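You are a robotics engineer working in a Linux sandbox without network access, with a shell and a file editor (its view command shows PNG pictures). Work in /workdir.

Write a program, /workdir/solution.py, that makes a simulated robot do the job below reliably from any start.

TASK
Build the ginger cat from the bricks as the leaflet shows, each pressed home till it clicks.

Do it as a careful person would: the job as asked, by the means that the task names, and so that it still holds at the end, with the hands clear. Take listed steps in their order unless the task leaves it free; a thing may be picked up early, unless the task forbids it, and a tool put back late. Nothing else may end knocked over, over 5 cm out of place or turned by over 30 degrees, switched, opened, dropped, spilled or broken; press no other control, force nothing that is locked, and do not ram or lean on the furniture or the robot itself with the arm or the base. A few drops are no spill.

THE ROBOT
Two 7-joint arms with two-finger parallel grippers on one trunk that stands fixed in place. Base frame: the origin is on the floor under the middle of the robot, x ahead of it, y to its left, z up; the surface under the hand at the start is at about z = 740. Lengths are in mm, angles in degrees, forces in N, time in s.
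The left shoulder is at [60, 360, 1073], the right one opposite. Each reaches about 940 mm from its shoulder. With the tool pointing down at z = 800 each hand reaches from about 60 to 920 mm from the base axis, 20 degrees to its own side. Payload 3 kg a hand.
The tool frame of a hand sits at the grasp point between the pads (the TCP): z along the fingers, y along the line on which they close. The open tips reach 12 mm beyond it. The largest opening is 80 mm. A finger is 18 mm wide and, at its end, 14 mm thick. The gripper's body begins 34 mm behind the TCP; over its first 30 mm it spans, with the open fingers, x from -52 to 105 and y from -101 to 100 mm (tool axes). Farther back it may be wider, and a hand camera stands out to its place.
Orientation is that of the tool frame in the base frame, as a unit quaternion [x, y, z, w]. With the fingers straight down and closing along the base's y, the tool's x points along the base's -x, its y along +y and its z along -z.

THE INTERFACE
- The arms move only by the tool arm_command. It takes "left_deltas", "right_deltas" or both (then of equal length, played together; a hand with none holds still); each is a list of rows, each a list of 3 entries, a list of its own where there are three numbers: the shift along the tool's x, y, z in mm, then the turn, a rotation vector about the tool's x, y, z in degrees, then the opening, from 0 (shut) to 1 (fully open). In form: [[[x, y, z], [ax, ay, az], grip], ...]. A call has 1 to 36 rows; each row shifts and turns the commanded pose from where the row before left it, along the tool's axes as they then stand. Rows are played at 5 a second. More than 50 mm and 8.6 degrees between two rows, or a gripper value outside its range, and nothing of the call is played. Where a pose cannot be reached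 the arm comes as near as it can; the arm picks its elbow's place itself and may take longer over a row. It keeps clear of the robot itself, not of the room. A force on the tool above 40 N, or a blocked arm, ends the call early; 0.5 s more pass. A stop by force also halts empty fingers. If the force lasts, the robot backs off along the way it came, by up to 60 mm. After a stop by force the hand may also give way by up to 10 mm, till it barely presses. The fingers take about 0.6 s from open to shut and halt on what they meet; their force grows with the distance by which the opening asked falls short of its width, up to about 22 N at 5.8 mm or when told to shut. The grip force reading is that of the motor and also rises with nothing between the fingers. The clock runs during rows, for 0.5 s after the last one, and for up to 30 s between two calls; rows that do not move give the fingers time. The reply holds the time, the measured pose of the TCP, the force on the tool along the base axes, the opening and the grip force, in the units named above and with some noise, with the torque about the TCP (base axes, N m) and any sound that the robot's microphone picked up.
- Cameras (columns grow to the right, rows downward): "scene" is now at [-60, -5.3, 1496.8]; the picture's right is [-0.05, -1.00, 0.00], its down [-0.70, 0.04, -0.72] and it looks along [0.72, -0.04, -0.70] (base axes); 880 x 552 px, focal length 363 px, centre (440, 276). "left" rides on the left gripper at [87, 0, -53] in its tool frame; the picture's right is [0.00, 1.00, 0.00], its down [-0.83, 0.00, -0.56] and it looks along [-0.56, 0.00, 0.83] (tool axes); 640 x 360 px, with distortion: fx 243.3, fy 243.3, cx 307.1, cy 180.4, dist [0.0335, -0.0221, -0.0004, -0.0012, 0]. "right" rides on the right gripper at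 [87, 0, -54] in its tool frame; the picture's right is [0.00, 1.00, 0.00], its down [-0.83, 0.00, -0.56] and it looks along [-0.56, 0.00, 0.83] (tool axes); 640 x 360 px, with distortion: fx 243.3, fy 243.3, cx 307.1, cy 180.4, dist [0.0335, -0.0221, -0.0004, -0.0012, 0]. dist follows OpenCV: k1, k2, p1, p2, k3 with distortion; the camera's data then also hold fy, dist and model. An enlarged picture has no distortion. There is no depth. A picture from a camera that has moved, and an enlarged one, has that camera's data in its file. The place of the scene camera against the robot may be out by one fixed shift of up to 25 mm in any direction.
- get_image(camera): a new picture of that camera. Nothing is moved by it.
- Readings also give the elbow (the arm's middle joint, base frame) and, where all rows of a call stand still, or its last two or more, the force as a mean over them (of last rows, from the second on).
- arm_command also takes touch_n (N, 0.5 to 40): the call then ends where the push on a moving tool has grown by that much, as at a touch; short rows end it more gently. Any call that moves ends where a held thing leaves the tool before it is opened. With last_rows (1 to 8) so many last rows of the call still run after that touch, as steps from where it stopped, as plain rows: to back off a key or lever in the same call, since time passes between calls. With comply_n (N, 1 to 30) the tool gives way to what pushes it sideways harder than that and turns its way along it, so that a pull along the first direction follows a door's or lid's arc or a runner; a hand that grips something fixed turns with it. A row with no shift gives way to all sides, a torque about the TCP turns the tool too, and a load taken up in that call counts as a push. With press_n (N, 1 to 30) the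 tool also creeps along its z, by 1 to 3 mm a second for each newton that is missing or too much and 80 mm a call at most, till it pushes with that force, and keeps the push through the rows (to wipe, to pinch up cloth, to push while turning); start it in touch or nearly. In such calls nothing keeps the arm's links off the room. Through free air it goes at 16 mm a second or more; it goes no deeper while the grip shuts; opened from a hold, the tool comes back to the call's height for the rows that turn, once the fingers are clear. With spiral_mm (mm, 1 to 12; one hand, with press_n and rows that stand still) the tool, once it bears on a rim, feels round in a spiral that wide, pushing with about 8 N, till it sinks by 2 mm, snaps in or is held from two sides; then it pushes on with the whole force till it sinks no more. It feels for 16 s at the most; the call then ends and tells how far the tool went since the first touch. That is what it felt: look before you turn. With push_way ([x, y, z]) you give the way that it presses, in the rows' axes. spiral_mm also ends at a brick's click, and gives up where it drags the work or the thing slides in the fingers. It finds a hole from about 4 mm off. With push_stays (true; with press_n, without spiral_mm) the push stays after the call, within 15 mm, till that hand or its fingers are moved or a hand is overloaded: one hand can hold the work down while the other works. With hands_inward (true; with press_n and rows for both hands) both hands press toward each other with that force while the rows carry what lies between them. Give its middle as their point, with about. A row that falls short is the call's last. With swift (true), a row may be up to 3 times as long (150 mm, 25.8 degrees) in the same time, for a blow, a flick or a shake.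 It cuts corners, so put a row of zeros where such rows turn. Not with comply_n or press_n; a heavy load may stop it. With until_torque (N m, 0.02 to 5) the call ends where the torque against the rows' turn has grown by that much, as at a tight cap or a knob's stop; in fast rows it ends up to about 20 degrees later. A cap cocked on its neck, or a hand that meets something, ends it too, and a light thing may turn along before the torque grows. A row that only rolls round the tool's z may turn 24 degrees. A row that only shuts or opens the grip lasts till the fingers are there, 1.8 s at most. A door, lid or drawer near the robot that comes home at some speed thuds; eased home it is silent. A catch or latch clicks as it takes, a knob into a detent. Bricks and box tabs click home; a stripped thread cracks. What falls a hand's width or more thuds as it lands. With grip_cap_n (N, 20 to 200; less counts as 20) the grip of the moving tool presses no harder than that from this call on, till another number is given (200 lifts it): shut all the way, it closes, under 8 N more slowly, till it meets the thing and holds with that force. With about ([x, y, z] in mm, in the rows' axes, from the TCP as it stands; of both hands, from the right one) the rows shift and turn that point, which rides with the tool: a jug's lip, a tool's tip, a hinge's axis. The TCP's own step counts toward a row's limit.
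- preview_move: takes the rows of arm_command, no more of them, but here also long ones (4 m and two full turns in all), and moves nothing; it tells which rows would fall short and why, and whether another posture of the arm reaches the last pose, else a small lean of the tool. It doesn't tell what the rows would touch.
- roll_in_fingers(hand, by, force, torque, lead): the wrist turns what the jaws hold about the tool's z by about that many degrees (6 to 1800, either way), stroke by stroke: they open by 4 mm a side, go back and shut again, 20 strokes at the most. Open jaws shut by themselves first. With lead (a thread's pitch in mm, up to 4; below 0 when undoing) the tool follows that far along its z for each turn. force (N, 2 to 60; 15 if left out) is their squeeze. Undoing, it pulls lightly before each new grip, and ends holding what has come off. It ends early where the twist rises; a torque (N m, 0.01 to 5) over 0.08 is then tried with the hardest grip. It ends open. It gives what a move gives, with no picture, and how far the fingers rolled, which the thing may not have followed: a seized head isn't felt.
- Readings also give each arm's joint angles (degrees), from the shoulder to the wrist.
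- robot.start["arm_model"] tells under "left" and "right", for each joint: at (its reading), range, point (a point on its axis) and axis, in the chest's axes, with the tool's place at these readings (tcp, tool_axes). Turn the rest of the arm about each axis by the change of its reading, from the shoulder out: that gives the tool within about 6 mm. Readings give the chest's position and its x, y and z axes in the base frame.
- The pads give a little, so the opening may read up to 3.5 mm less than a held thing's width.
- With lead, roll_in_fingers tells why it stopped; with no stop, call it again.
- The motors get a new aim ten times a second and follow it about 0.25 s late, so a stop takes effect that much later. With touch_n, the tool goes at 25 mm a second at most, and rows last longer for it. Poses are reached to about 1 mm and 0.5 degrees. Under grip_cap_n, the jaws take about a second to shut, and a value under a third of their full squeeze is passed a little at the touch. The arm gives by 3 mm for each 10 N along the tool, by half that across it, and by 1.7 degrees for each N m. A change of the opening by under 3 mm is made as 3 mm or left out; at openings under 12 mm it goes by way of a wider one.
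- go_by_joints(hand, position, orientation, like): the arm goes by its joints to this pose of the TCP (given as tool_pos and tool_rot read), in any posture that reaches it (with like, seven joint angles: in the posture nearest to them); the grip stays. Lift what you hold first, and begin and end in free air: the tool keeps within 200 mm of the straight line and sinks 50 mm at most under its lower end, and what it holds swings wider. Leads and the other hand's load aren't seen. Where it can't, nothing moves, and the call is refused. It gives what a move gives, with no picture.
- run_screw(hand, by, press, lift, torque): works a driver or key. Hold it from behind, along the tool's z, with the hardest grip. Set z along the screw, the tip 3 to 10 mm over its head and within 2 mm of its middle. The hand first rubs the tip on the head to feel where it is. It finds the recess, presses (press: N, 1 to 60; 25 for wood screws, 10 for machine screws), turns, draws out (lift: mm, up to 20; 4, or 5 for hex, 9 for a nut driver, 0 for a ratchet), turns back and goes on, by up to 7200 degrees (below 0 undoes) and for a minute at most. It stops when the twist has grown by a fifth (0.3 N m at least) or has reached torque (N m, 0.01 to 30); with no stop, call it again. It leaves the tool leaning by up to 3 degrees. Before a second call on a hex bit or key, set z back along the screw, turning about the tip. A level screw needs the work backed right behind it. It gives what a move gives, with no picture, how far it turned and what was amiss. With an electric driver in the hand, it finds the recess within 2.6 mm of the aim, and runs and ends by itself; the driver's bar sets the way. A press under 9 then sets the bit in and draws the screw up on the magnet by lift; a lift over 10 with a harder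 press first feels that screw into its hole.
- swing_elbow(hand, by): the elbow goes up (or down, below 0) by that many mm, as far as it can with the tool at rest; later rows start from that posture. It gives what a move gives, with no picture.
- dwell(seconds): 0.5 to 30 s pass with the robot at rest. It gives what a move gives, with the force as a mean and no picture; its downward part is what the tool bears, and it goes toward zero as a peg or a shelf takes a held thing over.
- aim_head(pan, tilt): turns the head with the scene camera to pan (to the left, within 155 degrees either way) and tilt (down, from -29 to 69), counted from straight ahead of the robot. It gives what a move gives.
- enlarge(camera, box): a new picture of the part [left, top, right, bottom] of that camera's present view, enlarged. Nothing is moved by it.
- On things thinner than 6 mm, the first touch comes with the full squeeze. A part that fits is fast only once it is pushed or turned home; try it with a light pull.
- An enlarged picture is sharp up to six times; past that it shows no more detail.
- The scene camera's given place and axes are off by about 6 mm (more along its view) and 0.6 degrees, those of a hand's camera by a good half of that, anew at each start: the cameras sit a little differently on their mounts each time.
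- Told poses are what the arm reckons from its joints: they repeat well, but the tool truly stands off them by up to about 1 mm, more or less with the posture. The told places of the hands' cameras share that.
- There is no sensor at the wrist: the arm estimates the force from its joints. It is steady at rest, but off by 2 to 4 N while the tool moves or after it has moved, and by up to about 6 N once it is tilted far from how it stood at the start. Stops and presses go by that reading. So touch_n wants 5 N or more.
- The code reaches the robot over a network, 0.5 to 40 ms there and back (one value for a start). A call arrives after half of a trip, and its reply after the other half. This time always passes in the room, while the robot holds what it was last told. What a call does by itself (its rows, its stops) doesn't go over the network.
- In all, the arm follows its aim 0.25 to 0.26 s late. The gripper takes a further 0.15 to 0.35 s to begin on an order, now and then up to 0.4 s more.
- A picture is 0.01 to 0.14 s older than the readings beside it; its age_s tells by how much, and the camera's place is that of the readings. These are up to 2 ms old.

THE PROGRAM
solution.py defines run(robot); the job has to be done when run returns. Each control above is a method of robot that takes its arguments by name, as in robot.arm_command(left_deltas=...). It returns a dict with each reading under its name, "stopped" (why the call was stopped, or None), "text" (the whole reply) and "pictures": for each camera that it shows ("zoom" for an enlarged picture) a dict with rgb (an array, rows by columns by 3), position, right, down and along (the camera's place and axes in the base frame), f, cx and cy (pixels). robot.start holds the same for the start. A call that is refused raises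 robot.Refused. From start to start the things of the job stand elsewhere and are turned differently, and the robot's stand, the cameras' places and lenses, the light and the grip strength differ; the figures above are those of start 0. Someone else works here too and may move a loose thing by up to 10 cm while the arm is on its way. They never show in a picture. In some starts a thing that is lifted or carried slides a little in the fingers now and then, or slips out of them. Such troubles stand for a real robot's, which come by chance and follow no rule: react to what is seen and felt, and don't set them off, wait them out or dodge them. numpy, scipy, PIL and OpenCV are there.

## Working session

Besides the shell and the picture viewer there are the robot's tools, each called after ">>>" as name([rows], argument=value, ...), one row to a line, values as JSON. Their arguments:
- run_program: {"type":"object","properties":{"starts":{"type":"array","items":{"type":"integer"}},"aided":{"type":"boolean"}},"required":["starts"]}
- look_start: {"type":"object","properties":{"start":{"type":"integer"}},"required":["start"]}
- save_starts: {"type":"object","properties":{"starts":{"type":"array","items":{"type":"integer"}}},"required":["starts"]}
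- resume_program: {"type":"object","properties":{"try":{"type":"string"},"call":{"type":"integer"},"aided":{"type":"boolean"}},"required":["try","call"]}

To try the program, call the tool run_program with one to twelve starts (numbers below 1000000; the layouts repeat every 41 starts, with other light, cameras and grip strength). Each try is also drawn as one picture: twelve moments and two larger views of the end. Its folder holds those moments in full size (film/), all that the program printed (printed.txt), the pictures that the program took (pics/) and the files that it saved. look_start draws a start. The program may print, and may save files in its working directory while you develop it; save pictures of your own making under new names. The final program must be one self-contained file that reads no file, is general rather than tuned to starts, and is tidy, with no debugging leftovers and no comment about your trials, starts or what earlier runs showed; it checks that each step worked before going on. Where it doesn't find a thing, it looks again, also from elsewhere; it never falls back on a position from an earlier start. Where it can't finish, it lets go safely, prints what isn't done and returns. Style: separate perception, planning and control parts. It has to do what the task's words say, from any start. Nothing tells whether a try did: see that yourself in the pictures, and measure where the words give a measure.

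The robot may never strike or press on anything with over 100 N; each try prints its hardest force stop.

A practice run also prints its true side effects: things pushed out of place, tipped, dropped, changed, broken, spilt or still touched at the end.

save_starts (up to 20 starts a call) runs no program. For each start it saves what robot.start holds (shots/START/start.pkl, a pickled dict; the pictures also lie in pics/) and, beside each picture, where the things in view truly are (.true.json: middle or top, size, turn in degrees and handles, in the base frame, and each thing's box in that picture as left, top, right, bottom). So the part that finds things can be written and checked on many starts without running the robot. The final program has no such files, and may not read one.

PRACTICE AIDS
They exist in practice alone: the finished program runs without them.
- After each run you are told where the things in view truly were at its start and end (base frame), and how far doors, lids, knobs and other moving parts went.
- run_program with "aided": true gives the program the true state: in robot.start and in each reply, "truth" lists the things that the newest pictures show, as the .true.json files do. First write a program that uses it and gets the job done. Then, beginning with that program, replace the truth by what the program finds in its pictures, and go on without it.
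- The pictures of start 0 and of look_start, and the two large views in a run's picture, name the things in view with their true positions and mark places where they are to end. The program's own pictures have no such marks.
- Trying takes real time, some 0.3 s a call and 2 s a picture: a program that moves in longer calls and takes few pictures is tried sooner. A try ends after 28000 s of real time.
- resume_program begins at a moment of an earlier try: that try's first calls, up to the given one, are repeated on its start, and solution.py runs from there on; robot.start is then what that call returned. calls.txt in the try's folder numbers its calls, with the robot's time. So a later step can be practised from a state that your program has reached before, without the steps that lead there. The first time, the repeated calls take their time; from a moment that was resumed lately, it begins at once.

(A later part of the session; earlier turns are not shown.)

```bash
cd /workdir; ls -R runs/002_start0 | head -60; cat runs/002_start0/calls.txt; head -30 runs/002_start0/printed.txt
```

```text
runs/002_start0:
calls.txt
film
film.png
pics
printed.txt
solution.py

runs/002_start0/film:
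00_0s.png
01_0s.png
02_0s.png
03_2s.png
04_2s.png
05_2s.png
06_2s.png
07_2s.png
08_2s.png
09_4s.png
10_4s.png
11_4s.png

runs/002_start0/pics:
000_left.json
000_left.png
000_right.json
000_right.png
000_scene.json
000_scene.png
002_scene.json
002_scene.png
003_zoom.json
003_zoom.png
005_right.json
005_right.png
006_zoom.json
006_zoom.png
007_zoom.json
007_zoom.png
008_zoom.json
008_zoom.png
1 1.8 s arm_command
2 1.8 s get_image
3 1.8 s enlarge
4 4.3 s arm_command
5 4.3 s get_image
6 4.3 s enlarge
7 4.3 s enlarge
8 4.3 s enlarge
clock: 1.8
left_tool_pos: [612.8, 258.6, 1075.7]
left_tool_rot: [0.001, 1.0, -0.001, -0.001]
left_force: [0.5, 0.2, 1.0]
left_ft_torque: [0.01, 0.16, 0.21]
left_opening: 80.1
left_grip_force: 0.0
left_joint angles: [7.5, 2.3, 3.0, 115.0, 0.0, 62.8, 10.3]
left_elbow: [154.0, 343.0, 1385.1]
right_tool_pos: [599.9, -449.4, 1000.1]
right_tool_rot: [0.0, 1.0, 0.002, 0.001]
right_force: [1.4, 0.2, 0.3]
right_ft_torque: [0.07, 0.11, 0.01]
right_opening: 80.1
right_grip_force: 0.1
right_joint angles: [-5.2, 4.6, -4.3, 124.0, 0.7, 51.4, -9.9]
right_elbow: [166.0, -375.9, 1381.3]
right joints allow a turn about the tool's z of: [130.0, -200.0]
chest position: [-0.1, 0.2, 1072.7]
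chest axes: [[1.0, -0.0001, -0.0001], [0.0001, 1.0, -0.0002], [0.0001, 0.0002, 1.0]]
head pan, tilt: [-2.9, 44.1]
['stopped', 'text', 'clock', 'left_tool_pos', 'left_tool_rot', 'left_force', 'left_ft_torque', 'left_opening', 'left_grip_force', 'left_joint angles', 'left_elbow', 'right_tool_pos', 'right_tool_rot', 'right_force', 'right_ft_torque', 'right_opening', 'right_grip_force', 'right_joint angles', 'right_elbow', "right joints allow a turn about the tool's z of", 'chest position', 'chest axes', 'head pan, tilt', 'truth', 'pictures'] []
taken ['stopped', 'text', 'taken', 'truth', 'pictures']
4.42 times; it has an f, cx and cy of its own {'position': array([ -60. ,   -5.2, 1496.8]), 'right': array([-5.140e-02, -9.987e-01,  1.000e-04]), 'down': array([-0.6954,  0.0358, -0.7177]), 'along': array([ 0.7168, -0.0369, -0.6964]), 'f': 1604.2, 'cx': 351.7, 'cy': 622.7, 'age_s': 0.05, 'rgb': (552, 880, 3)}
clock: 4.3
left_tool_pos: [612.7, 259.0, 1075.7]
left_tool_rot: [0.001, 1.0, -0.001, -0.001]
left_force: [2.4, -1.2, -0.6]
left_ft_torque: [0.11, 0.26, 0.27]
left_opening: 80.1
```

View /workdir/runs/002_start0/film.png

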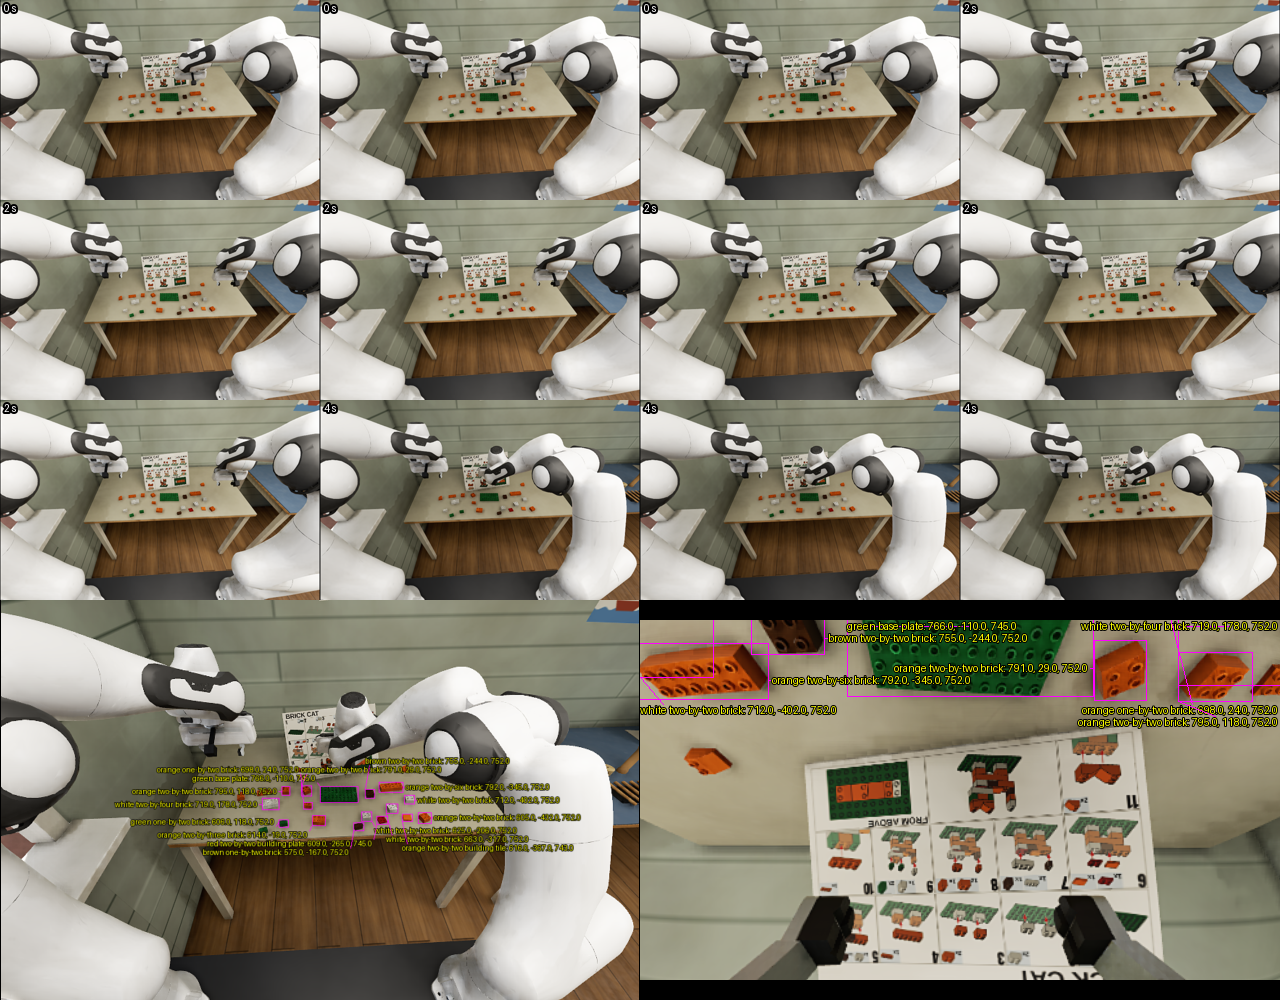

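```bash
cd /workdir; python3 -c "
from PIL import Image
a=Image.open('runs/002_start0/pics/003_zoom.png'); a.resize((a.width*2,a.height*2),Image.LANCZOS).save('/tmp/m.png')
a=Image.open('runs/002_start0/pics/008_zoom.png').rotate(180); a.resize((a.width*2,a.height*2),Image.LANCZOS).save('/tmp/m2.png')
"
```

```text
(no output)
```

View /tmp/m.png

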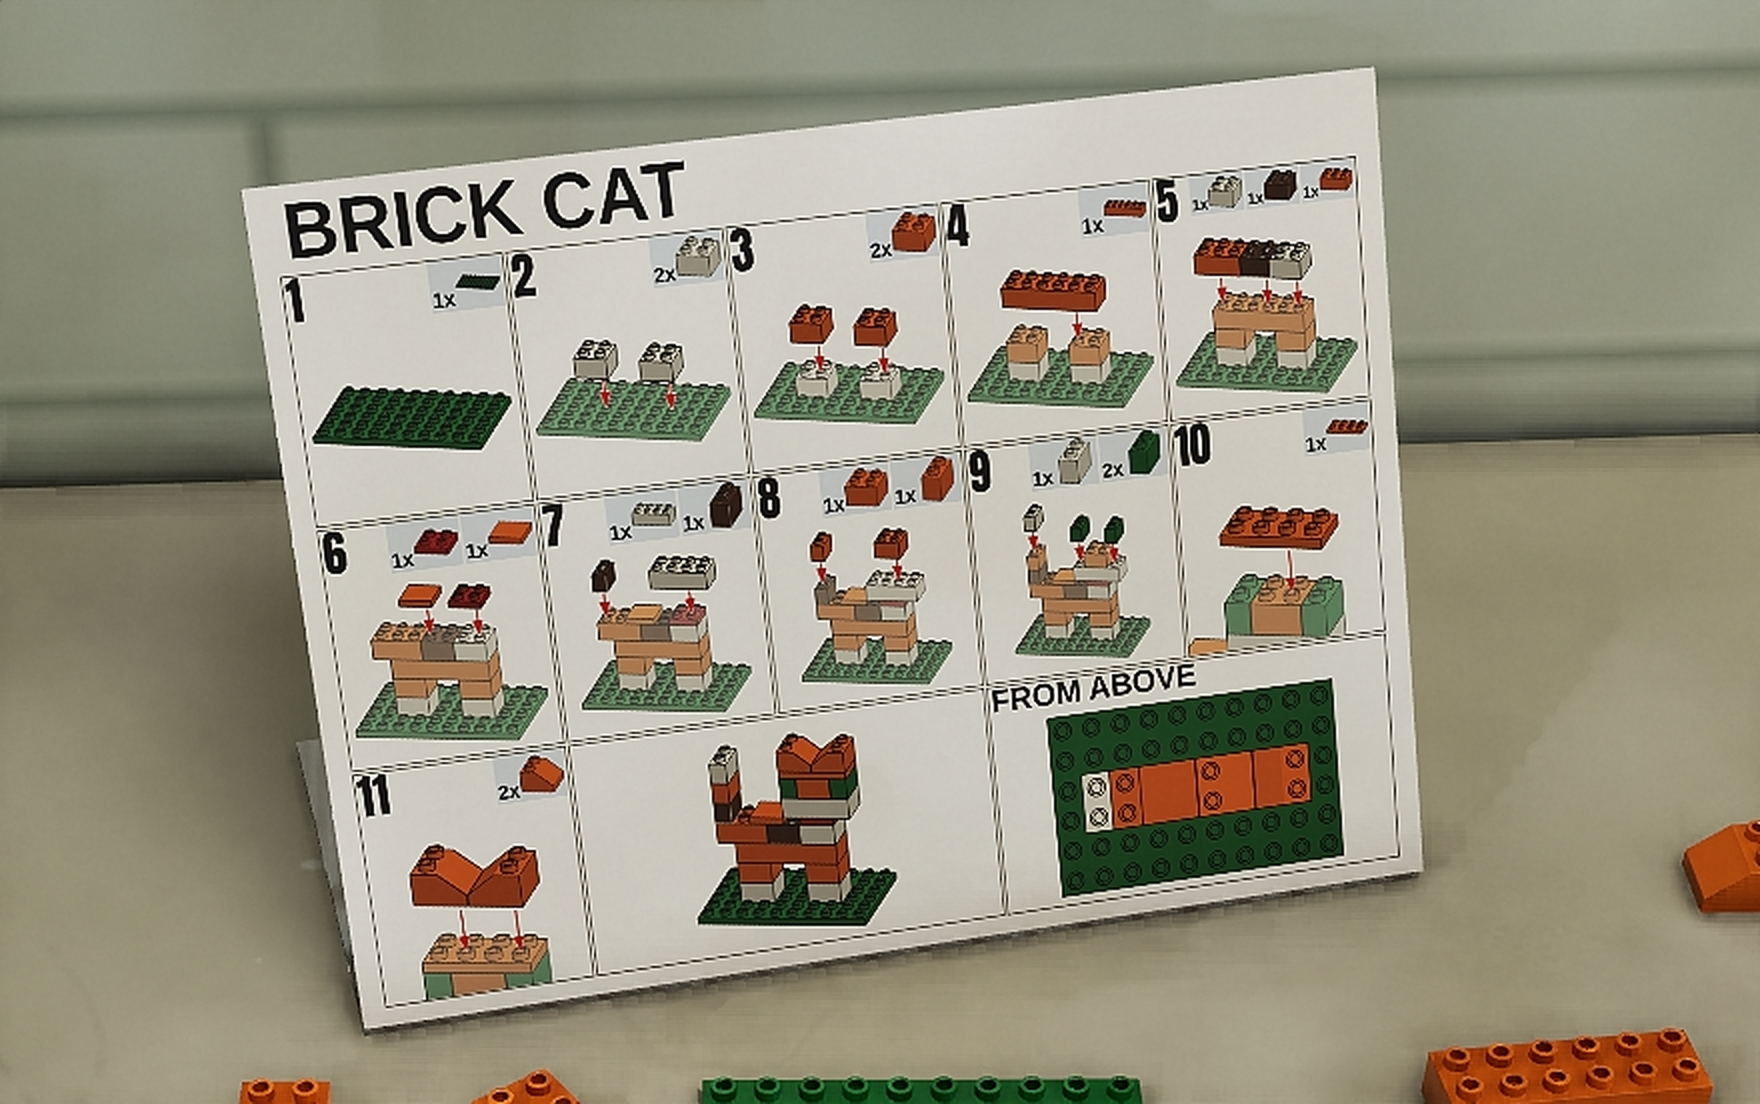

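View /tmp/m2.png

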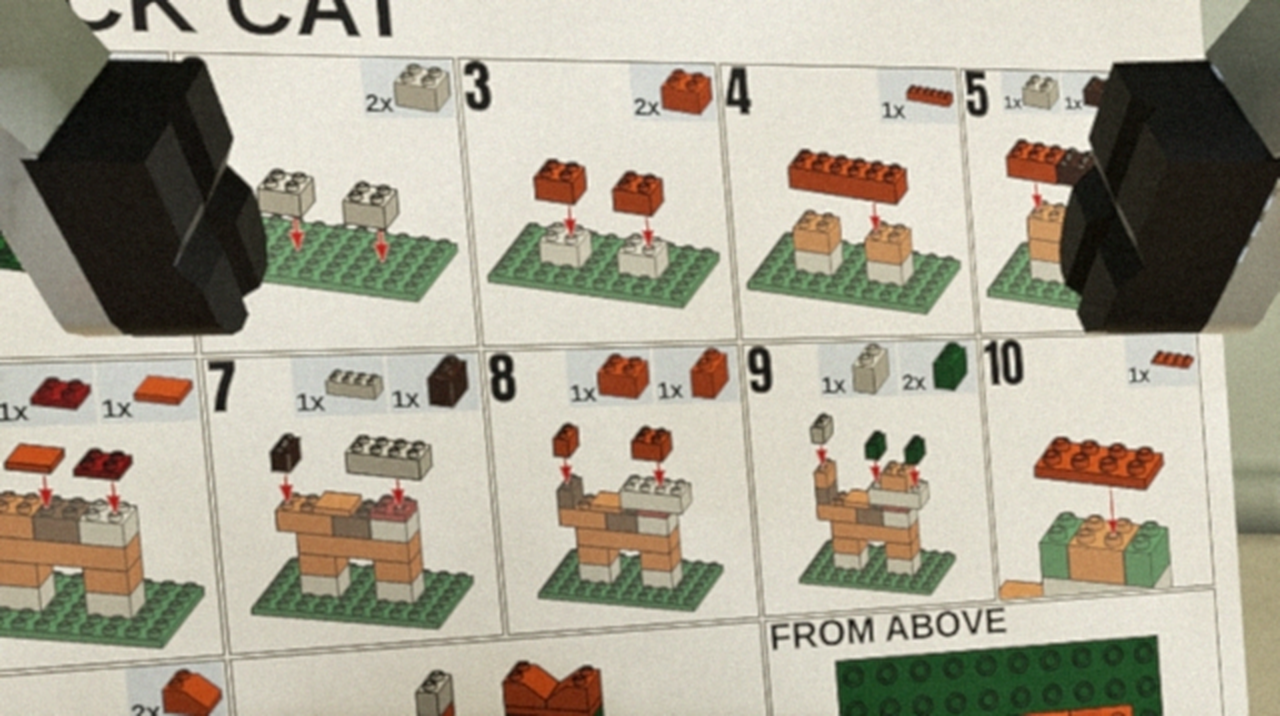

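```bash
cd /workdir; cat > solution.py <<'EOF'
import numpy as np
from scipy.spatial.transform import Rotation as Rot
from PIL import Image

def pose(r, h):
    return np.array(r[h+'_tool_pos'],float), Rot.from_quat(r[h+'_tool_rot'])

def rows_to(r,h,p,R,g=1.0):
    p0,R0 = pose(r,h)
    d = np.array(p)-p0
    rv = (R0.inv()*R).as_rotvec()
    n = int(max(np.ceil(np.linalg.norm(d)/45), np.ceil(np.degrees(np.linalg.norm(rv))/8),1))
    rows=[]
    for i in range(n):
        Ri = R0*Rot.from_rotvec(rv*i/n)
        rows.append([list(Ri.inv().apply(d/n)), list(np.degrees(rv/n)), g])
    return rows
def move(robot, r, h, p, R, g=1.0):
    r = robot.arm_command(**{h+'_deltas':rows_to(r,h,p,R,g)})
    print(r[h+'_tool_pos'], r['stopped'])
    return r

def run(robot):
    r = robot.start
    down = Rot.from_quat([0,1,0,0])
    r = move(robot,r,'right',[500,-450,1000],down)
    r = move(robot,r,'left',[500,450,1000],down)
    P = robot.get_image(camera='scene')['pictures']['scene']
    def px(X):
        d=np.array(X)-P['position']; return np.array([d@P['right'],d@P['down']])/(d@P['along'])*P['f']+[P['cx'],P['cy']]
    c=px([980,-100,830]); w=P['f']*0.27
    z = robot.enlarge(camera='scene', box=[int(c[0]-w),int(c[1]-w*0.63),int(c[0]+w),int(c[1]+w*0.63)])
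    for p in ([820,-340,760],[850,-340,760],[865,-340,760],[880,-340,760],[790,-40,760],[760,-40,760],[600,200,760]):
        print(p, robot.preview_move(right_deltas=rows_to(r,'right',p,down))['text'])
    if abs(robot.start['left_tool_pos'][0]-612.7)<0.2:
        r = move(robot,r,'right',[760,-120,960],Rot.from_euler('y',-25,degrees=True)*down)
        for box in ([170,130,320,215],[290,130,440,215],[400,110,550,195],[170,200,320,285],[290,200,440,285],[400,190,550,275],[200,270,350,355],[320,270,470,355]):
            z = robot.enlarge(camera='right', box=box)
EOF
```

```text
(no output)
```

>>> run_program(starts=[0,1,2,3,4,7], aided=true)

```text
start 0: the program ran to its end; ended at 8 s after 20 calls; force stops 0; side effects: none; picture: runs/003_start0/film.png
truly, at the start (base frame, mm): green base plate middle [766.0, -110.0, 745.0], turned -93.0 degrees; white two-by-two brick middle [625.0, -206.0, 752.0], turned 93.0 degrees; white two-by-two brick middle [712.0, -402.0, 752.0], turned -93.0 degrees; orange two-by-two brick middle [605.0, -432.0, 752.0], turned -69.0 degrees; orange two-by-two brick middle [791.0, 29.0, 752.0], turned -58.0 degrees; orange two-by-six brick middle [792.0, -345.0, 752.0], turned 94.0 degrees; orange two-by-three brick middle [614.0, -19.0, 752.0], turned -99.0 degrees; brown two-by-two brick middle [755.0, -244.0, 752.0], turned -88.0 degrees; white two-by-two brick middle [663.0, -317.0, 752.0], turned 100.0 degrees; orange two-by-two building tile middle [616.0, -367.0, 743.0], turned 84.0 degrees; red two-by-two building plate middle [609.0, -265.0, 745.0], turned -78.0 degrees; brown one-by-two brick middle [575.0, -167.0, 752.0], turned -76.0 degrees; white two-by-four brick middle [719.0, 178.0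, 752.0], turned -78.0 degrees; orange one-by-two brick middle [698.0, 24.0, 752.0], turned -101.0 degrees; orange two-by-two brick middle [795.0, 118.0, 752.0], turned 87.0 degrees; green one-by-two brick middle [606.0, 118.0, 752.0], turned -82.0 degrees
truly, at the end (base frame, mm): green base plate middle [766.0, -110.0, 745.0], turned -93.0 degrees; white two-by-two brick middle [625.0, -206.0, 752.0], turned 93.0 degrees; white two-by-two brick middle [712.0, -402.0, 752.0], turned -93.0 degrees; orange two-by-two brick middle [605.0, -432.0, 752.0], turned -69.0 degrees; orange two-by-two brick middle [791.0, 29.0, 752.0], turned -58.0 degrees; orange two-by-six brick middle [792.0, -345.0, 752.0], turned 94.0 degrees; orange two-by-three brick middle [614.0, -19.0, 752.0], turned -99.0 degrees; brown two-by-two brick middle [755.0, -244.0, 752.0], turned -88.0 degrees; white two-by-two brick middle [663.0, -317.0, 752.0], turned 100.0 degrees; orange two-by-two building tile middle [616.0, -367.0, 743.0], turned 84.0 degrees; red two-by-two building plate middle [609.0, -265.0, 745.0], turned -78.0 degrees; brown one-by-two brick middle [575.0, -167.0, 752.0], turned -76.0 degrees; white two-by-four brick middle [719.0, 178.0, 752.0], turned -78.0 degrees; orange one-by-two brick middle [698.0, 24.0, 752.0], turned -101.0 degrees; orange two-by-two brick middle [795.0, 118.0, 752.0], turned 87.0 degrees; green one-by-two brick middle [606.0, 118.0, 752.0], turned -82.0 degrees
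[501.1, -449.2, 1000.0] None
[499.9, 450.1, 1000.7] None
[820, -340, 760] every row is in reach
[850, -340, 760] every row is in reach
[865, -340, 760] right hand would fall short: row 10 (row 10: the arm is stretched; short by 7.0 mm and 0.0 degrees; no clear posture reaches the last pose from here; it does with the tool turned by [0.0, -30.0, 0.0] degrees about the base axes)
[880, -340, 760] right hand would fall short: row 11 (row 11: the arm is stretched; short by 24.0 mm and 0.0 degrees; no clear posture reaches the last pose from here; it does with the tool turned by [0.0, -30.0, 0.0] degrees about the base axes)
[790, -40, 760] every row is in reach
[760, -40, 760] every row is in reach
[600, 200, 760] every row is in reach
[759.5, -122.5, 960.9] None

start 1: the program ran to its end; ended at 4 s after 11 calls; force stops 0; side effects: none; picture: runs/003_start1/film.png
truly, at the start (base frame, mm): green base plate middle [727.0, -72.0, 745.0], turned -84.0 degrees; white two-by-two brick middle [602.0, -150.0, 752.0], turned 79.0 degrees; white two-by-two brick middle [790.0, -394.0, 752.0], turned -112.0 degrees; orange two-by-two brick middle [599.0, -467.0, 752.0], turned -97.0 degrees; orange two-by-two brick middle [794.0, 60.0, 752.0], turned -111.0 degrees; orange two-by-six brick middle [870.0, -353.0, 752.0], turned 97.0 degrees; orange two-by-three brick middle [710.0, 67.0, 752.0], turned -66.0 degrees; brown two-by-two brick middle [870.0, -186.0, 752.0], turned -64.0 degrees; white two-by-two brick middle [583.0, -212.0, 752.0], turned 90.0 degrees; orange two-by-two building tile middle [616.0, -311.0, 743.0], turned 84.0 degrees; red two-by-two building plate middle [739.0, -251.0, 745.0], turned -104.0 degrees; brown one-by-two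 brick middle [661.0, -232.0, 752.0], turned -80.0 degrees; white two-by-four brick middle [728.0, 172.0, 752.0], turned -71.0 degrees; orange one-by-two brick middle [608.0, -54.0, 752.0], turned -64.0 degrees; orange two-by-two brick middle [850.0, 30.0, 752.0], turned 72.0 degrees; green one-by-two brick middle [628.0, 86.0, 752.0], turned -82.0 degrees
truly, at the end (base frame, mm): green base plate middle [727.0, -72.0, 745.0], turned -84.0 degrees; white two-by-two brick middle [602.0, -150.0, 752.0], turned 79.0 degrees; white two-by-two brick middle [790.0, -394.0, 752.0], turned -112.0 degrees; orange two-by-two brick middle [599.0, -467.0, 752.0], turned -97.0 degrees; orange two-by-two brick middle [794.0, 60.0, 752.0], turned -111.0 degrees; orange two-by-six brick middle [870.0, -353.0, 752.0], turned 97.0 degrees; orange two-by-three brick middle [710.0, 67.0, 752.0], turned -66.0 degrees; brown two-by-two brick middle [870.0, -186.0, 752.0], turned -64.0 degrees; white two-by-two brick middle [583.0, -212.0, 752.0], turned 90.0 degrees; orange two-by-two building tile middle [616.0, -311.0, 743.0], turned 84.0 degrees; red two-by-two building plate middle [739.0, -251.0, 745.0], turned -104.0 degrees; brown one-by-two brick middle [661.0, -232.0, 752.0], turned -80.0 degrees; white two-by-four brick middle [728.0, 172.0, 752.0], turned -71.0 degrees; orange one-by-two brick middle [608.0, -54.0, 752.0], turned -64.0 degrees; orange two-by-two brick middle [850.0, 30.0, 752.0], turned 72.0 degrees; green one-by-two brick middle [628.0, 86.0, 752.0], turned -82.0 degrees
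[499.8, -450.2, 999.9] None
[499.3, 449.9, 1000.4] None
[820, -340, 760] every row is in reach
[850, -340, 760] every row is in reach
[865, -340, 760] right hand would fall short: row 11 (row 11: the arm is stretched; short by 7.0 mm and 0.0 degrees; no clear posture reaches the last pose from here; it does with the tool turned by [0.0, -30.0, 0.0] degrees about the base axes)
[880, -340, 760] right hand would fall short: row 11 (row 11: the arm is stretched; short by 22.0 mm and 0.0 degrees; no clear posture reaches the last pose from here; it does with the tool turned by [0.0, -30.0, 0.0] degrees about the base axes)
[790, -40, 760] every row is in reach
[760, -40, 760] every row is in reach
[600, 200, 760] every row is in reach

start 2: the program ran to its end; ended at 3 s after 11 calls; force stops 0; side effects: none; picture: runs/003_start2/film.png
truly, at the start (base frame, mm): green base plate middle [750.0, -90.0, 745.0], turned -86.0 degrees; white two-by-two brick middle [606.0, -138.0, 752.0], turned 81.0 degrees; white two-by-two brick middle [777.0, -316.0, 752.0], turned -70.0 degrees; orange two-by-two brick middle [576.0, -370.0, 752.0], turned -84.0 degrees; orange two-by-two brick middle [799.0, 73.0, 752.0], turned -50.0 degrees; orange two-by-six brick middle [874.0, -241.0, 752.0], turned 56.0 degrees; orange two-by-three brick middle [652.0, 9.0, 752.0], turned -112.0 degrees; brown two-by-two brick middle [756.0, -249.0, 752.0], turned -93.0 degrees; white two-by-two brick middle [602.0, -254.0, 752.0], turned 85.0 degrees; orange two-by-two building tile middle [712.0, -434.0, 743.0], turned 66.0 degrees; red two-by-two building plate middle [634.0, -329.0, 745.0], turned -105.0 degrees; brown one-by-two brick middle [708.0, -271.0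, 752.0], turned -83.0 degrees; white two-by-four brick middle [726.0, 177.0, 752.0], turned -91.0 degrees; orange one-by-two brick middle [597.0, 20.0, 752.0], turned -67.0 degrees; orange two-by-two brick middle [865.0, 184.0, 752.0], turned 68.0 degrees; green one-by-two brick middle [576.0, 150.0, 752.0], turned -74.0 degrees
truly, at the end (base frame, mm): green base plate middle [750.0, -90.0, 745.0], turned -86.0 degrees; white two-by-two brick middle [606.0, -138.0, 752.0], turned 81.0 degrees; white two-by-two brick middle [777.0, -316.0, 752.0], turned -70.0 degrees; orange two-by-two brick middle [576.0, -370.0, 752.0], turned -84.0 degrees; orange two-by-two brick middle [799.0, 73.0, 752.0], turned -50.0 degrees; orange two-by-six brick middle [874.0, -241.0, 752.0], turned 56.0 degrees; orange two-by-three brick middle [652.0, 9.0, 752.0], turned -112.0 degrees; brown two-by-two brick middle [756.0, -249.0, 752.0], turned -93.0 degrees; white two-by-two brick middle [602.0, -254.0, 752.0], turned 85.0 degrees; orange two-by-two building tile middle [712.0, -434.0, 743.0], turned 66.0 degrees; red two-by-two building plate middle [634.0, -329.0, 745.0], turned -105.0 degrees; brown one-by-two brick middle [708.0, -271.0, 752.0], turned -83.0 degrees; white two-by-four brick middle [726.0, 177.0, 752.0], turned -91.0 degrees; orange one-by-two brick middle [597.0, 20.0, 752.0], turned -67.0 degrees; orange two-by-two brick middle [865.0, 184.0, 752.0], turned 68.0 degrees; green one-by-two brick middle [576.0, 150.0, 752.0], turned -74.0 degrees
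[500.6, -450.2, 999.8] None
[499.7, 450.3, 999.8] None
[820, -340, 760] every row is in reach
[850, -340, 760] every row is in reach
[865, -340, 760] right hand would fall short: row 10 (row 10: the arm is stretched; short by 6.0 mm and 0.0 degrees; no clear posture reaches the last pose from here; it does with the tool turned by [0.0, -30.0, 0.0] degrees about the base axes)
[880, -340, 760] right hand would fall short: row 11 (row 11: the arm is stretched; short by 23.0 mm and 0.0 degrees; no clear posture reaches the last pose from here; it does with the tool turned by [0.0, -30.0, 0.0] degrees about the base axes)
[790, -40, 760] every row is in reach
[760, -40, 760] every row is in reach
[600, 200, 760] every row is in reach

start 3: the program ran to its end; ended at 5 s after 11 calls; force stops 0; side effects: none; picture: runs/003_start3/film.png
truly, at the start (base frame, mm): green base plate middle [693.0, -109.0, 745.0], turned -104.0 degrees; white two-by-two brick middle [729.0, -237.0, 752.0], turned 102.0 degrees; white two-by-two brick middle [716.0, -390.0, 752.0], turned -76.0 degrees; orange two-by-two brick middle [578.0, -393.0, 752.0], turned -95.0 degrees; orange two-by-two brick middle [769.0, 42.0, 752.0], turned -61.0 degrees; orange two-by-six brick middle [878.0, -340.0, 752.0], turned 75.0 degrees; orange two-by-three brick middle [709.0, 76.0, 752.0], turned -90.0 degrees; brown two-by-two brick middle [811.0, -279.0, 752.0], turned -77.0 degrees; white two-by-two brick middle [581.0, -307.0, 752.0], turned 114.0 degrees; orange two-by-two building tile middle [638.0, -412.0, 743.0], turned 75.0 degrees; red two-by-two building plate middle [781.0, -374.0, 745.0], turned -75.0 degrees; brown one-by-two brick middle [632.0, -274.0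, 752.0], turned -58.0 degrees; white two-by-four brick middle [696.0, 193.0, 752.0], turned -90.0 degrees; orange one-by-two brick middle [760.0, 95.0, 752.0], turned -88.0 degrees; orange two-by-two brick middle [760.0, 170.0, 752.0], turned 104.0 degrees; green one-by-two brick middle [642.0, 49.0, 752.0], turned -108.0 degrees
truly, at the end (base frame, mm): green base plate middle [693.0, -109.0, 745.0], turned -104.0 degrees; white two-by-two brick middle [729.0, -237.0, 752.0], turned 102.0 degrees; white two-by-two brick middle [716.0, -390.0, 752.0], turned -76.0 degrees; orange two-by-two brick middle [578.0, -393.0, 752.0], turned -95.0 degrees; orange two-by-two brick middle [769.0, 42.0, 752.0], turned -61.0 degrees; orange two-by-six brick middle [878.0, -340.0, 752.0], turned 75.0 degrees; orange two-by-three brick middle [709.0, 76.0, 752.0], turned -90.0 degrees; brown two-by-two brick middle [811.0, -279.0, 752.0], turned -77.0 degrees; white two-by-two brick middle [581.0, -307.0, 752.0], turned 114.0 degrees; orange two-by-two building tile middle [638.0, -412.0, 743.0], turned 75.0 degrees; red two-by-two building plate middle [781.0, -374.0, 745.0], turned -75.0 degrees; brown one-by-two brick middle [632.0, -274.0, 752.0], turned -58.0 degrees; white two-by-four brick middle [696.0, 193.0, 752.0], turned -90.0 degrees; orange one-by-two brick middle [760.0, 95.0, 752.0], turned -88.0 degrees; orange two-by-two brick middle [760.0, 170.0, 752.0], turned 104.0 degrees; green one-by-two brick middle [642.0, 49.0, 752.0], turned -108.0 degrees
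[499.8, -449.1, 999.9] None
[499.8, 449.8, 999.8] None
[820, -340, 760] every row is in reach
[850, -340, 760] every row is in reach
[865, -340, 760] right hand would fall short: row 11 (row 11: the arm is stretched; short by 6.0 mm and 0.0 degrees; no clear posture reaches the last pose from here; it does with the tool turned by [0.0, -30.0, 0.0] degrees about the base axes)
[880, -340, 760] right hand would fall short: row 11 (row 11: the arm is stretched; short by 22.0 mm and 0.0 degrees; no clear posture reaches the last pose from here; it does with the tool turned by [0.0, -30.0, 0.0] degrees about the base axes)
[790, -40, 760] every row is in reach
[760, -40, 760] every row is in reach
[600, 200, 760] every row is in reach

start 4: the program ran to its end; ended at 4 s after 11 calls; force stops 0; side effects: none; picture: runs/003_start4/film.png
truly, at the start (base frame, mm): green base plate middle [704.0, -97.0, 745.0], turned -118.0 degrees; white two-by-two brick middle [715.0, -252.0, 752.0], turned 80.0 degrees; white two-by-two brick middle [730.0, -413.0, 752.0], turned -120.0 degrees; orange two-by-two brick middle [609.0, -449.0, 752.0], turned -117.0 degrees; orange two-by-two brick middle [809.0, 81.0, 752.0], turned -54.0 degrees; orange two-by-six brick middle [888.0, -243.0, 752.0], turned 99.0 degrees; orange two-by-three brick middle [820.0, -2.0, 752.0], turned -88.0 degrees; brown two-by-two brick middle [780.0, -278.0, 752.0], turned -95.0 degrees; white two-by-two brick middle [587.0, -330.0, 752.0], turned 110.0 degrees; orange two-by-two building tile middle [628.0, -388.0, 743.0], turned 100.0 degrees; red two-by-two building plate middle [621.0, -256.0, 745.0], turned -84.0 degrees; brown one-by-two brick middle [668.0, -272.0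, 752.0], turned -73.0 degrees; white two-by-four brick middle [722.0, 171.0, 752.0], turned -88.0 degrees; orange one-by-two brick middle [582.0, 3.0, 752.0], turned -75.0 degrees; orange two-by-two brick middle [729.0, 85.0, 752.0], turned 70.0 degrees; green one-by-two brick middle [668.0, 70.0, 752.0], turned -108.0 degrees
truly, at the end (base frame, mm): green base plate middle [704.0, -97.0, 745.0], turned -118.0 degrees; white two-by-two brick middle [715.0, -252.0, 752.0], turned 80.0 degrees; white two-by-two brick middle [730.0, -413.0, 752.0], turned -120.0 degrees; orange two-by-two brick middle [609.0, -449.0, 752.0], turned -117.0 degrees; orange two-by-two brick middle [809.0, 81.0, 752.0], turned -54.0 degrees; orange two-by-six brick middle [888.0, -243.0, 752.0], turned 99.0 degrees; orange two-by-three brick middle [820.0, -2.0, 752.0], turned -88.0 degrees; brown two-by-two brick middle [780.0, -278.0, 752.0], turned -95.0 degrees; white two-by-two brick middle [587.0, -330.0, 752.0], turned 110.0 degrees; orange two-by-two building tile middle [628.0, -388.0, 743.0], turned 100.0 degrees; red two-by-two building plate middle [621.0, -256.0, 745.0], turned -84.0 degrees; brown one-by-two brick middle [668.0, -272.0, 752.0], turned -73.0 degrees; white two-by-four brick middle [722.0, 171.0, 752.0], turned -88.0 degrees; orange one-by-two brick middle [582.0, 3.0, 752.0], turned -75.0 degrees; orange two-by-two brick middle [729.0, 85.0, 752.0], turned 70.0 degrees; green one-by-two brick middle [668.0, 70.0, 752.0], turned -108.0 degrees
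[499.5, -450.3, 1000.4] None
[499.9, 450.2, 1000.4] None
[820, -340, 760] every row is in reach
[850, -340, 760] every row is in reach
[865, -340, 760] right hand would fall short: row 11 (row 11: the arm is stretched; short by 7.0 mm and 0.0 degrees; no clear posture reaches the last pose from here; it does with the tool turned by [0.0, -30.0, 0.0] degrees about the base axes)
[880, -340, 760] right hand would fall short: row 11 (row 11: the arm is stretched; short by 23.0 mm and 0.0 degrees; no clear posture reaches the last pose from here; it does with the tool turned by [0.0, -30.0, 0.0] degrees about the base axes)
[790, -40, 760] every row is in reach
[760, -40, 760] every row is in reach
[600, 200, 760] every row is in reach

start 7: the program ran to its end; ended at 4 s after 11 calls; force stops 0; side effects: none; picture: runs/003_start7/film.png
truly, at the start (base frame, mm): green base plate middle [761.0, -134.0, 745.0], turned -97.0 degrees; white two-by-two brick middle [720.0, -275.0, 752.0], turned 66.0 degrees; white two-by-two brick middle [715.0, -420.0, 752.0], turned -88.0 degrees; orange two-by-two brick middle [588.0, -407.0, 752.0], turned -114.0 degrees; orange two-by-two brick middle [730.0, 119.0, 752.0], turned -86.0 degrees; orange two-by-six brick middle [834.0, -370.0, 752.0], turned 81.0 degrees; orange two-by-three brick middle [673.0, -21.0, 752.0], turned -93.0 degrees; brown two-by-two brick middle [667.0, -156.0, 752.0], turned -113.0 degrees; white two-by-two brick middle [642.0, -327.0, 752.0], turned 119.0 degrees; orange two-by-two building tile middle [582.0, -339.0, 743.0], turned 68.0 degrees; red two-by-two building plate middle [771.0, -364.0, 745.0], turned -110.0 degrees; brown one-by-two brick middle [668.0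, -230.0, 752.0], turned -106.0 degrees; white two-by-four brick middle [713.0, 193.0, 752.0], turned -89.0 degrees; orange one-by-two brick middle [608.0, -10.0, 752.0], turned -58.0 degrees; orange two-by-two brick middle [782.0, 94.0, 752.0], turned 86.0 degrees; green one-by-two brick middle [751.0, 41.0, 752.0], turned -82.0 degrees
truly, at the end (base frame, mm): green base plate middle [761.0, -134.0, 745.0], turned -97.0 degrees; white two-by-two brick middle [720.0, -275.0, 752.0], turned 66.0 degrees; white two-by-two brick middle [715.0, -420.0, 752.0], turned -88.0 degrees; orange two-by-two brick middle [588.0, -407.0, 752.0], turned -114.0 degrees; orange two-by-two brick middle [730.0, 119.0, 752.0], turned -86.0 degrees; orange two-by-six brick middle [834.0, -370.0, 752.0], turned 81.0 degrees; orange two-by-three brick middle [673.0, -21.0, 752.0], turned -93.0 degrees; brown two-by-two brick middle [667.0, -156.0, 752.0], turned -113.0 degrees; white two-by-two brick middle [642.0, -327.0, 752.0], turned 119.0 degrees; orange two-by-two building tile middle [582.0, -339.0, 743.0], turned 68.0 degrees; red two-by-two building plate middle [771.0, -364.0, 745.0], turned -110.0 degrees; brown one-by-two brick middle [668.0, -230.0, 752.0], turned -106.0 degrees; white two-by-four brick middle [713.0, 193.0, 752.0], turned -89.0 degrees; orange one-by-two brick middle [608.0, -10.0, 752.0], turned -58.0 degrees; orange two-by-two brick middle [782.0, 94.0, 752.0], turned 86.0 degrees; green one-by-two brick middle [751.0, 41.0, 752.0], turned -82.0 degrees
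[499.6, -450.0, 1000.5] None
[499.7, 450.0, 999.7] None
[820, -340, 760] every row is in reach
[850, -340, 760] every row is in reach
[865, -340, 760] right hand would fall short: row 11 (row 11: the arm is stretched; short by 7.0 mm and 0.0 degrees; no clear posture reaches the last pose from here; it does with the tool turned by [0.0, -30.0, 0.0] degrees about the base axes)
[880, -340, 760] right hand would fall short: row 11 (row 11: the arm is stretched; short by 24.0 mm and 0.0 degrees; no clear posture reaches the last pose from here; it does with the tool turned by [0.0, -30.0, 0.0] degrees about the base axes)
[790, -40, 760] every row is in reach
[760, -40, 760] every row is in reach
[600, 200, 760] every row is in reach
```

```bash
cd /workdir; ls runs/003_start0/pics; python3 -c "
from PIL import Image
import glob
ims=[Image.open(f'runs/003_start{i}/pics/004_zoom.png') for i in (0,1,2,3,4,7)]
W=Image.new('RGB',(880*2,552*3))
for i,m in enumerate(ims): W.paste(m,((i%2)*880,(i//2)*552))
W.save('/tmp/m.png')
fs=sorted(glob.glob('runs/003_start0/pics/01[3-9]_zoom.png')+glob.glob('runs/003_start0/pics/02*_zoom.png'))
W=Image.new('RGB',(640*3,360*3))
for i,f in enumerate(fs[::-1]): W.paste(Image.open(f).rotate(180),((i%3)*640,(i//3)*360))
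W.save('/tmp/m2.png')
"
```

```text
000_left.json
000_left.png
000_right.json
000_right.png
000_scene.json
000_scene.png
003_scene.json
003_scene.png
004_zoom.json
004_zoom.png
013_zoom.json
013_zoom.png
014_zoom.json
014_zoom.png
015_zoom.json
015_zoom.png
016_zoom.json
016_zoom.png
017_zoom.json
017_zoom.png
018_zoom.json
018_zoom.png
019_zoom.json
019_zoom.png
020_zoom.json
020_zoom.pngTraceback (most recent call last):
  File "<string>", line 4, in <module>
    ims=[Image.open(f'runs/003_start{i}/pics/004_zoom.png') for i in (0,1,2,3,4,7)]
         ~~~~~~~~~~^^^^^^^^^^^^^^^^^^^^^^^^^^^^^^^^^^^^^^^^
    fp = builtins.open(filename, "rb")
FileNotFoundError: [Errno 2] No such file or directory: 'runs/003_start3/pics/004_zoom.png'
```

View /tmp/m.png

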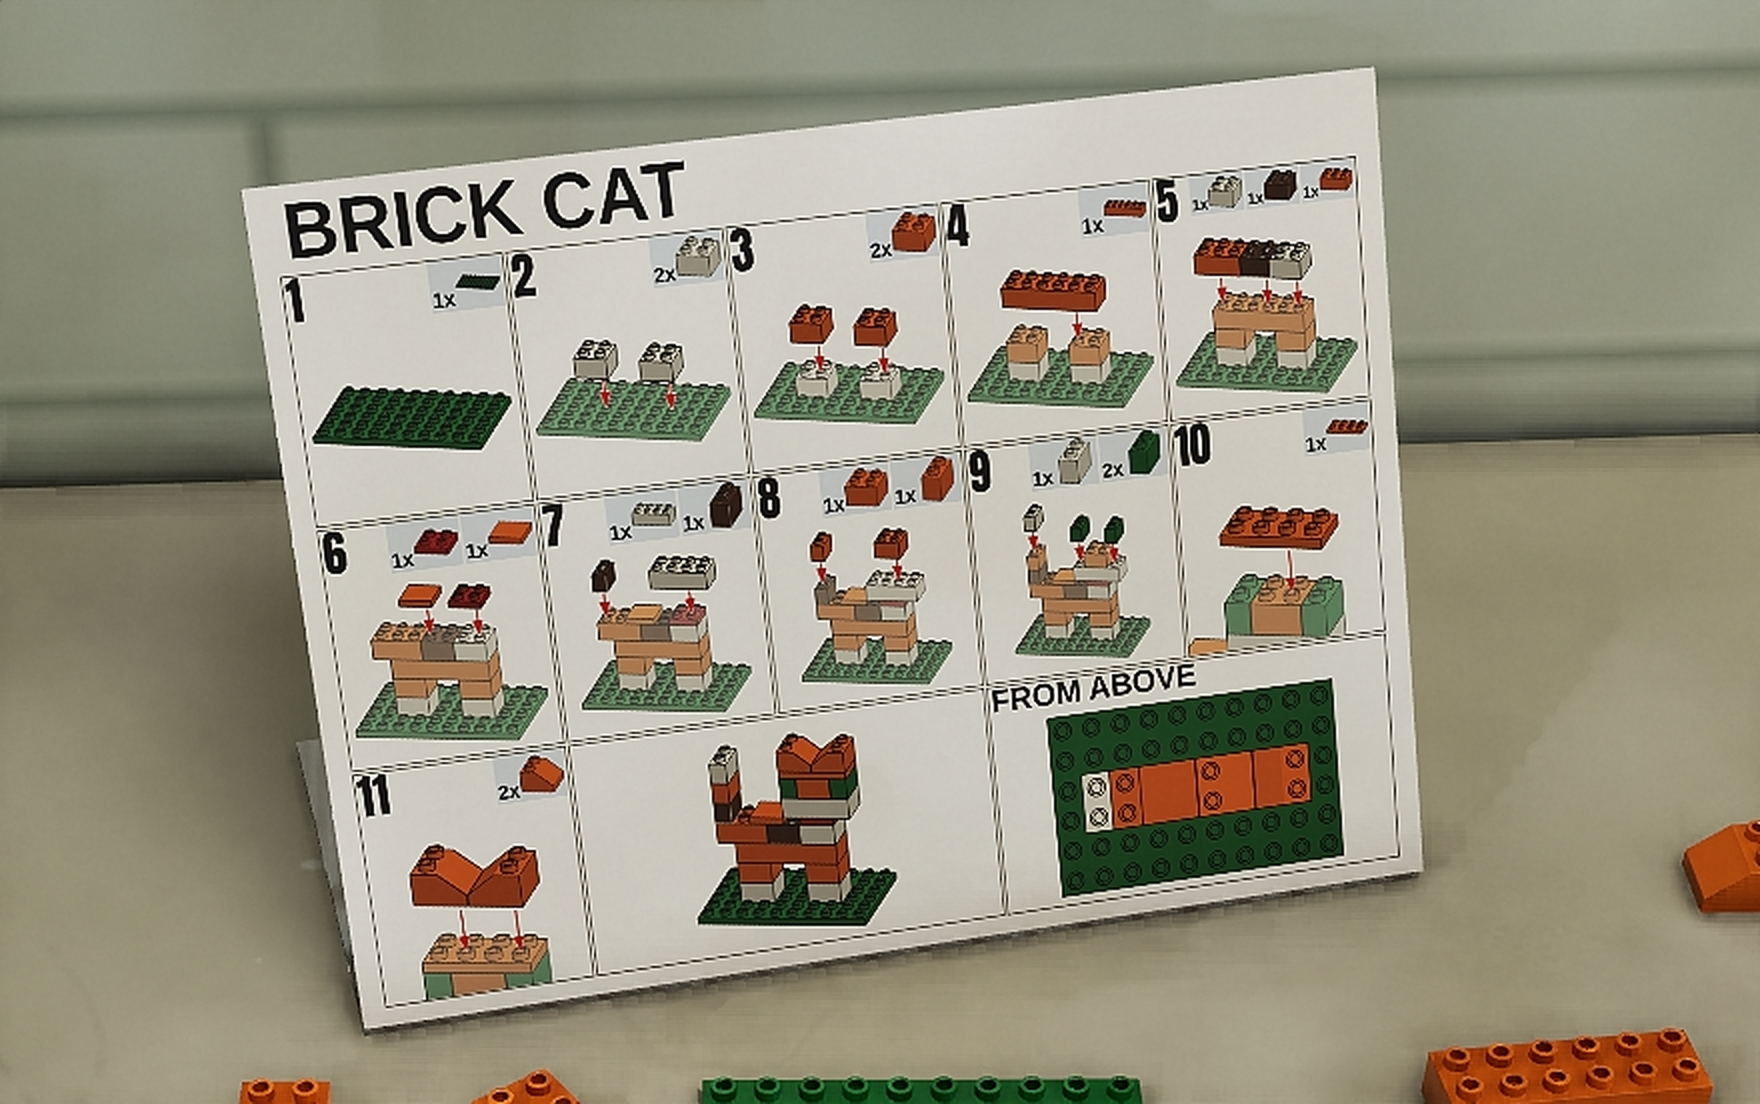

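View /tmp/m2.png

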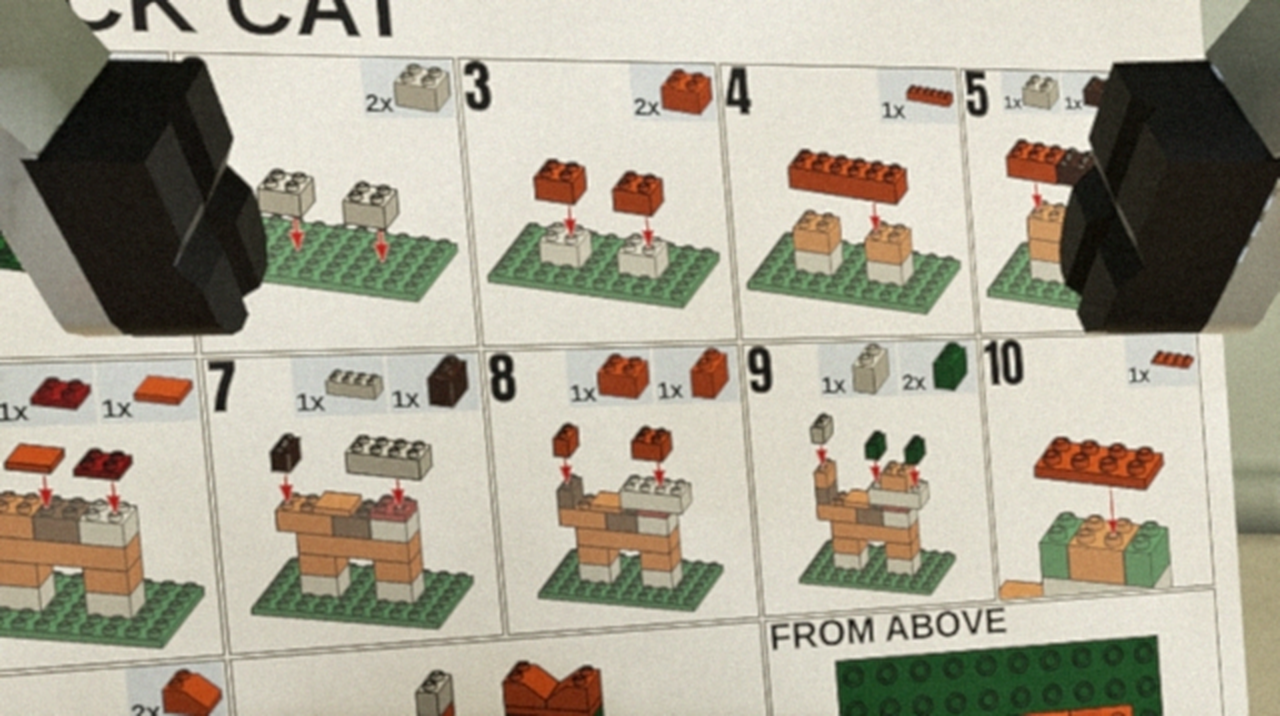

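```bash
cd /workdir; ls runs runs/003_start3 runs/003_start3/pics runs/003_start7 runs/003_start7/pics; python3 -c "
from PIL import Image
import glob
ims=[Image.open(f) for f in sorted(glob.glob('runs/003_start*/pics/004_zoom.png'))]
W=Image.new('RGB',(880*2,552*((len(ims)+1)//2)))
for i,m in enumerate(ims): W.paste(m,((i%2)*880,(i//2)*552))
W.save('/tmp/m.png')
fs=sorted(glob.glob('runs/003_start0/pics/01[3-9]_zoom.png')+glob.glob('runs/003_start0/pics/02*_zoom.png'))
W=Image.new('RGB',(640*3,360*3))
for i,f in enumerate(fs[::-1]): W.paste(Image.open(f).rotate(180),((i%3)*640,(i//3)*360))
W.save('/tmp/m2.png')
"
```

```text
runs:
002_start0
003_start0
003_start1
003_start2
003_start3
003_start4
003_start7

runs/003_start3:
calls.txt
film
film.png
pics
printed.txt
solution.py

runs/003_start3/pics:
000_left.json
000_left.png
000_right.json
000_right.png
000_scene.json
000_scene.png
004_scene.json
004_scene.png
005_zoom.json
005_zoom.png

runs/003_start7:
calls.txt
film
film.png
pics
printed.txt
solution.py

runs/003_start7/pics:
000_left.json
000_left.png
000_right.json
000_right.png
000_scene.json
000_scene.png
003_scene.json
003_scene.png
004_zoom.json
004_zoom.png
```

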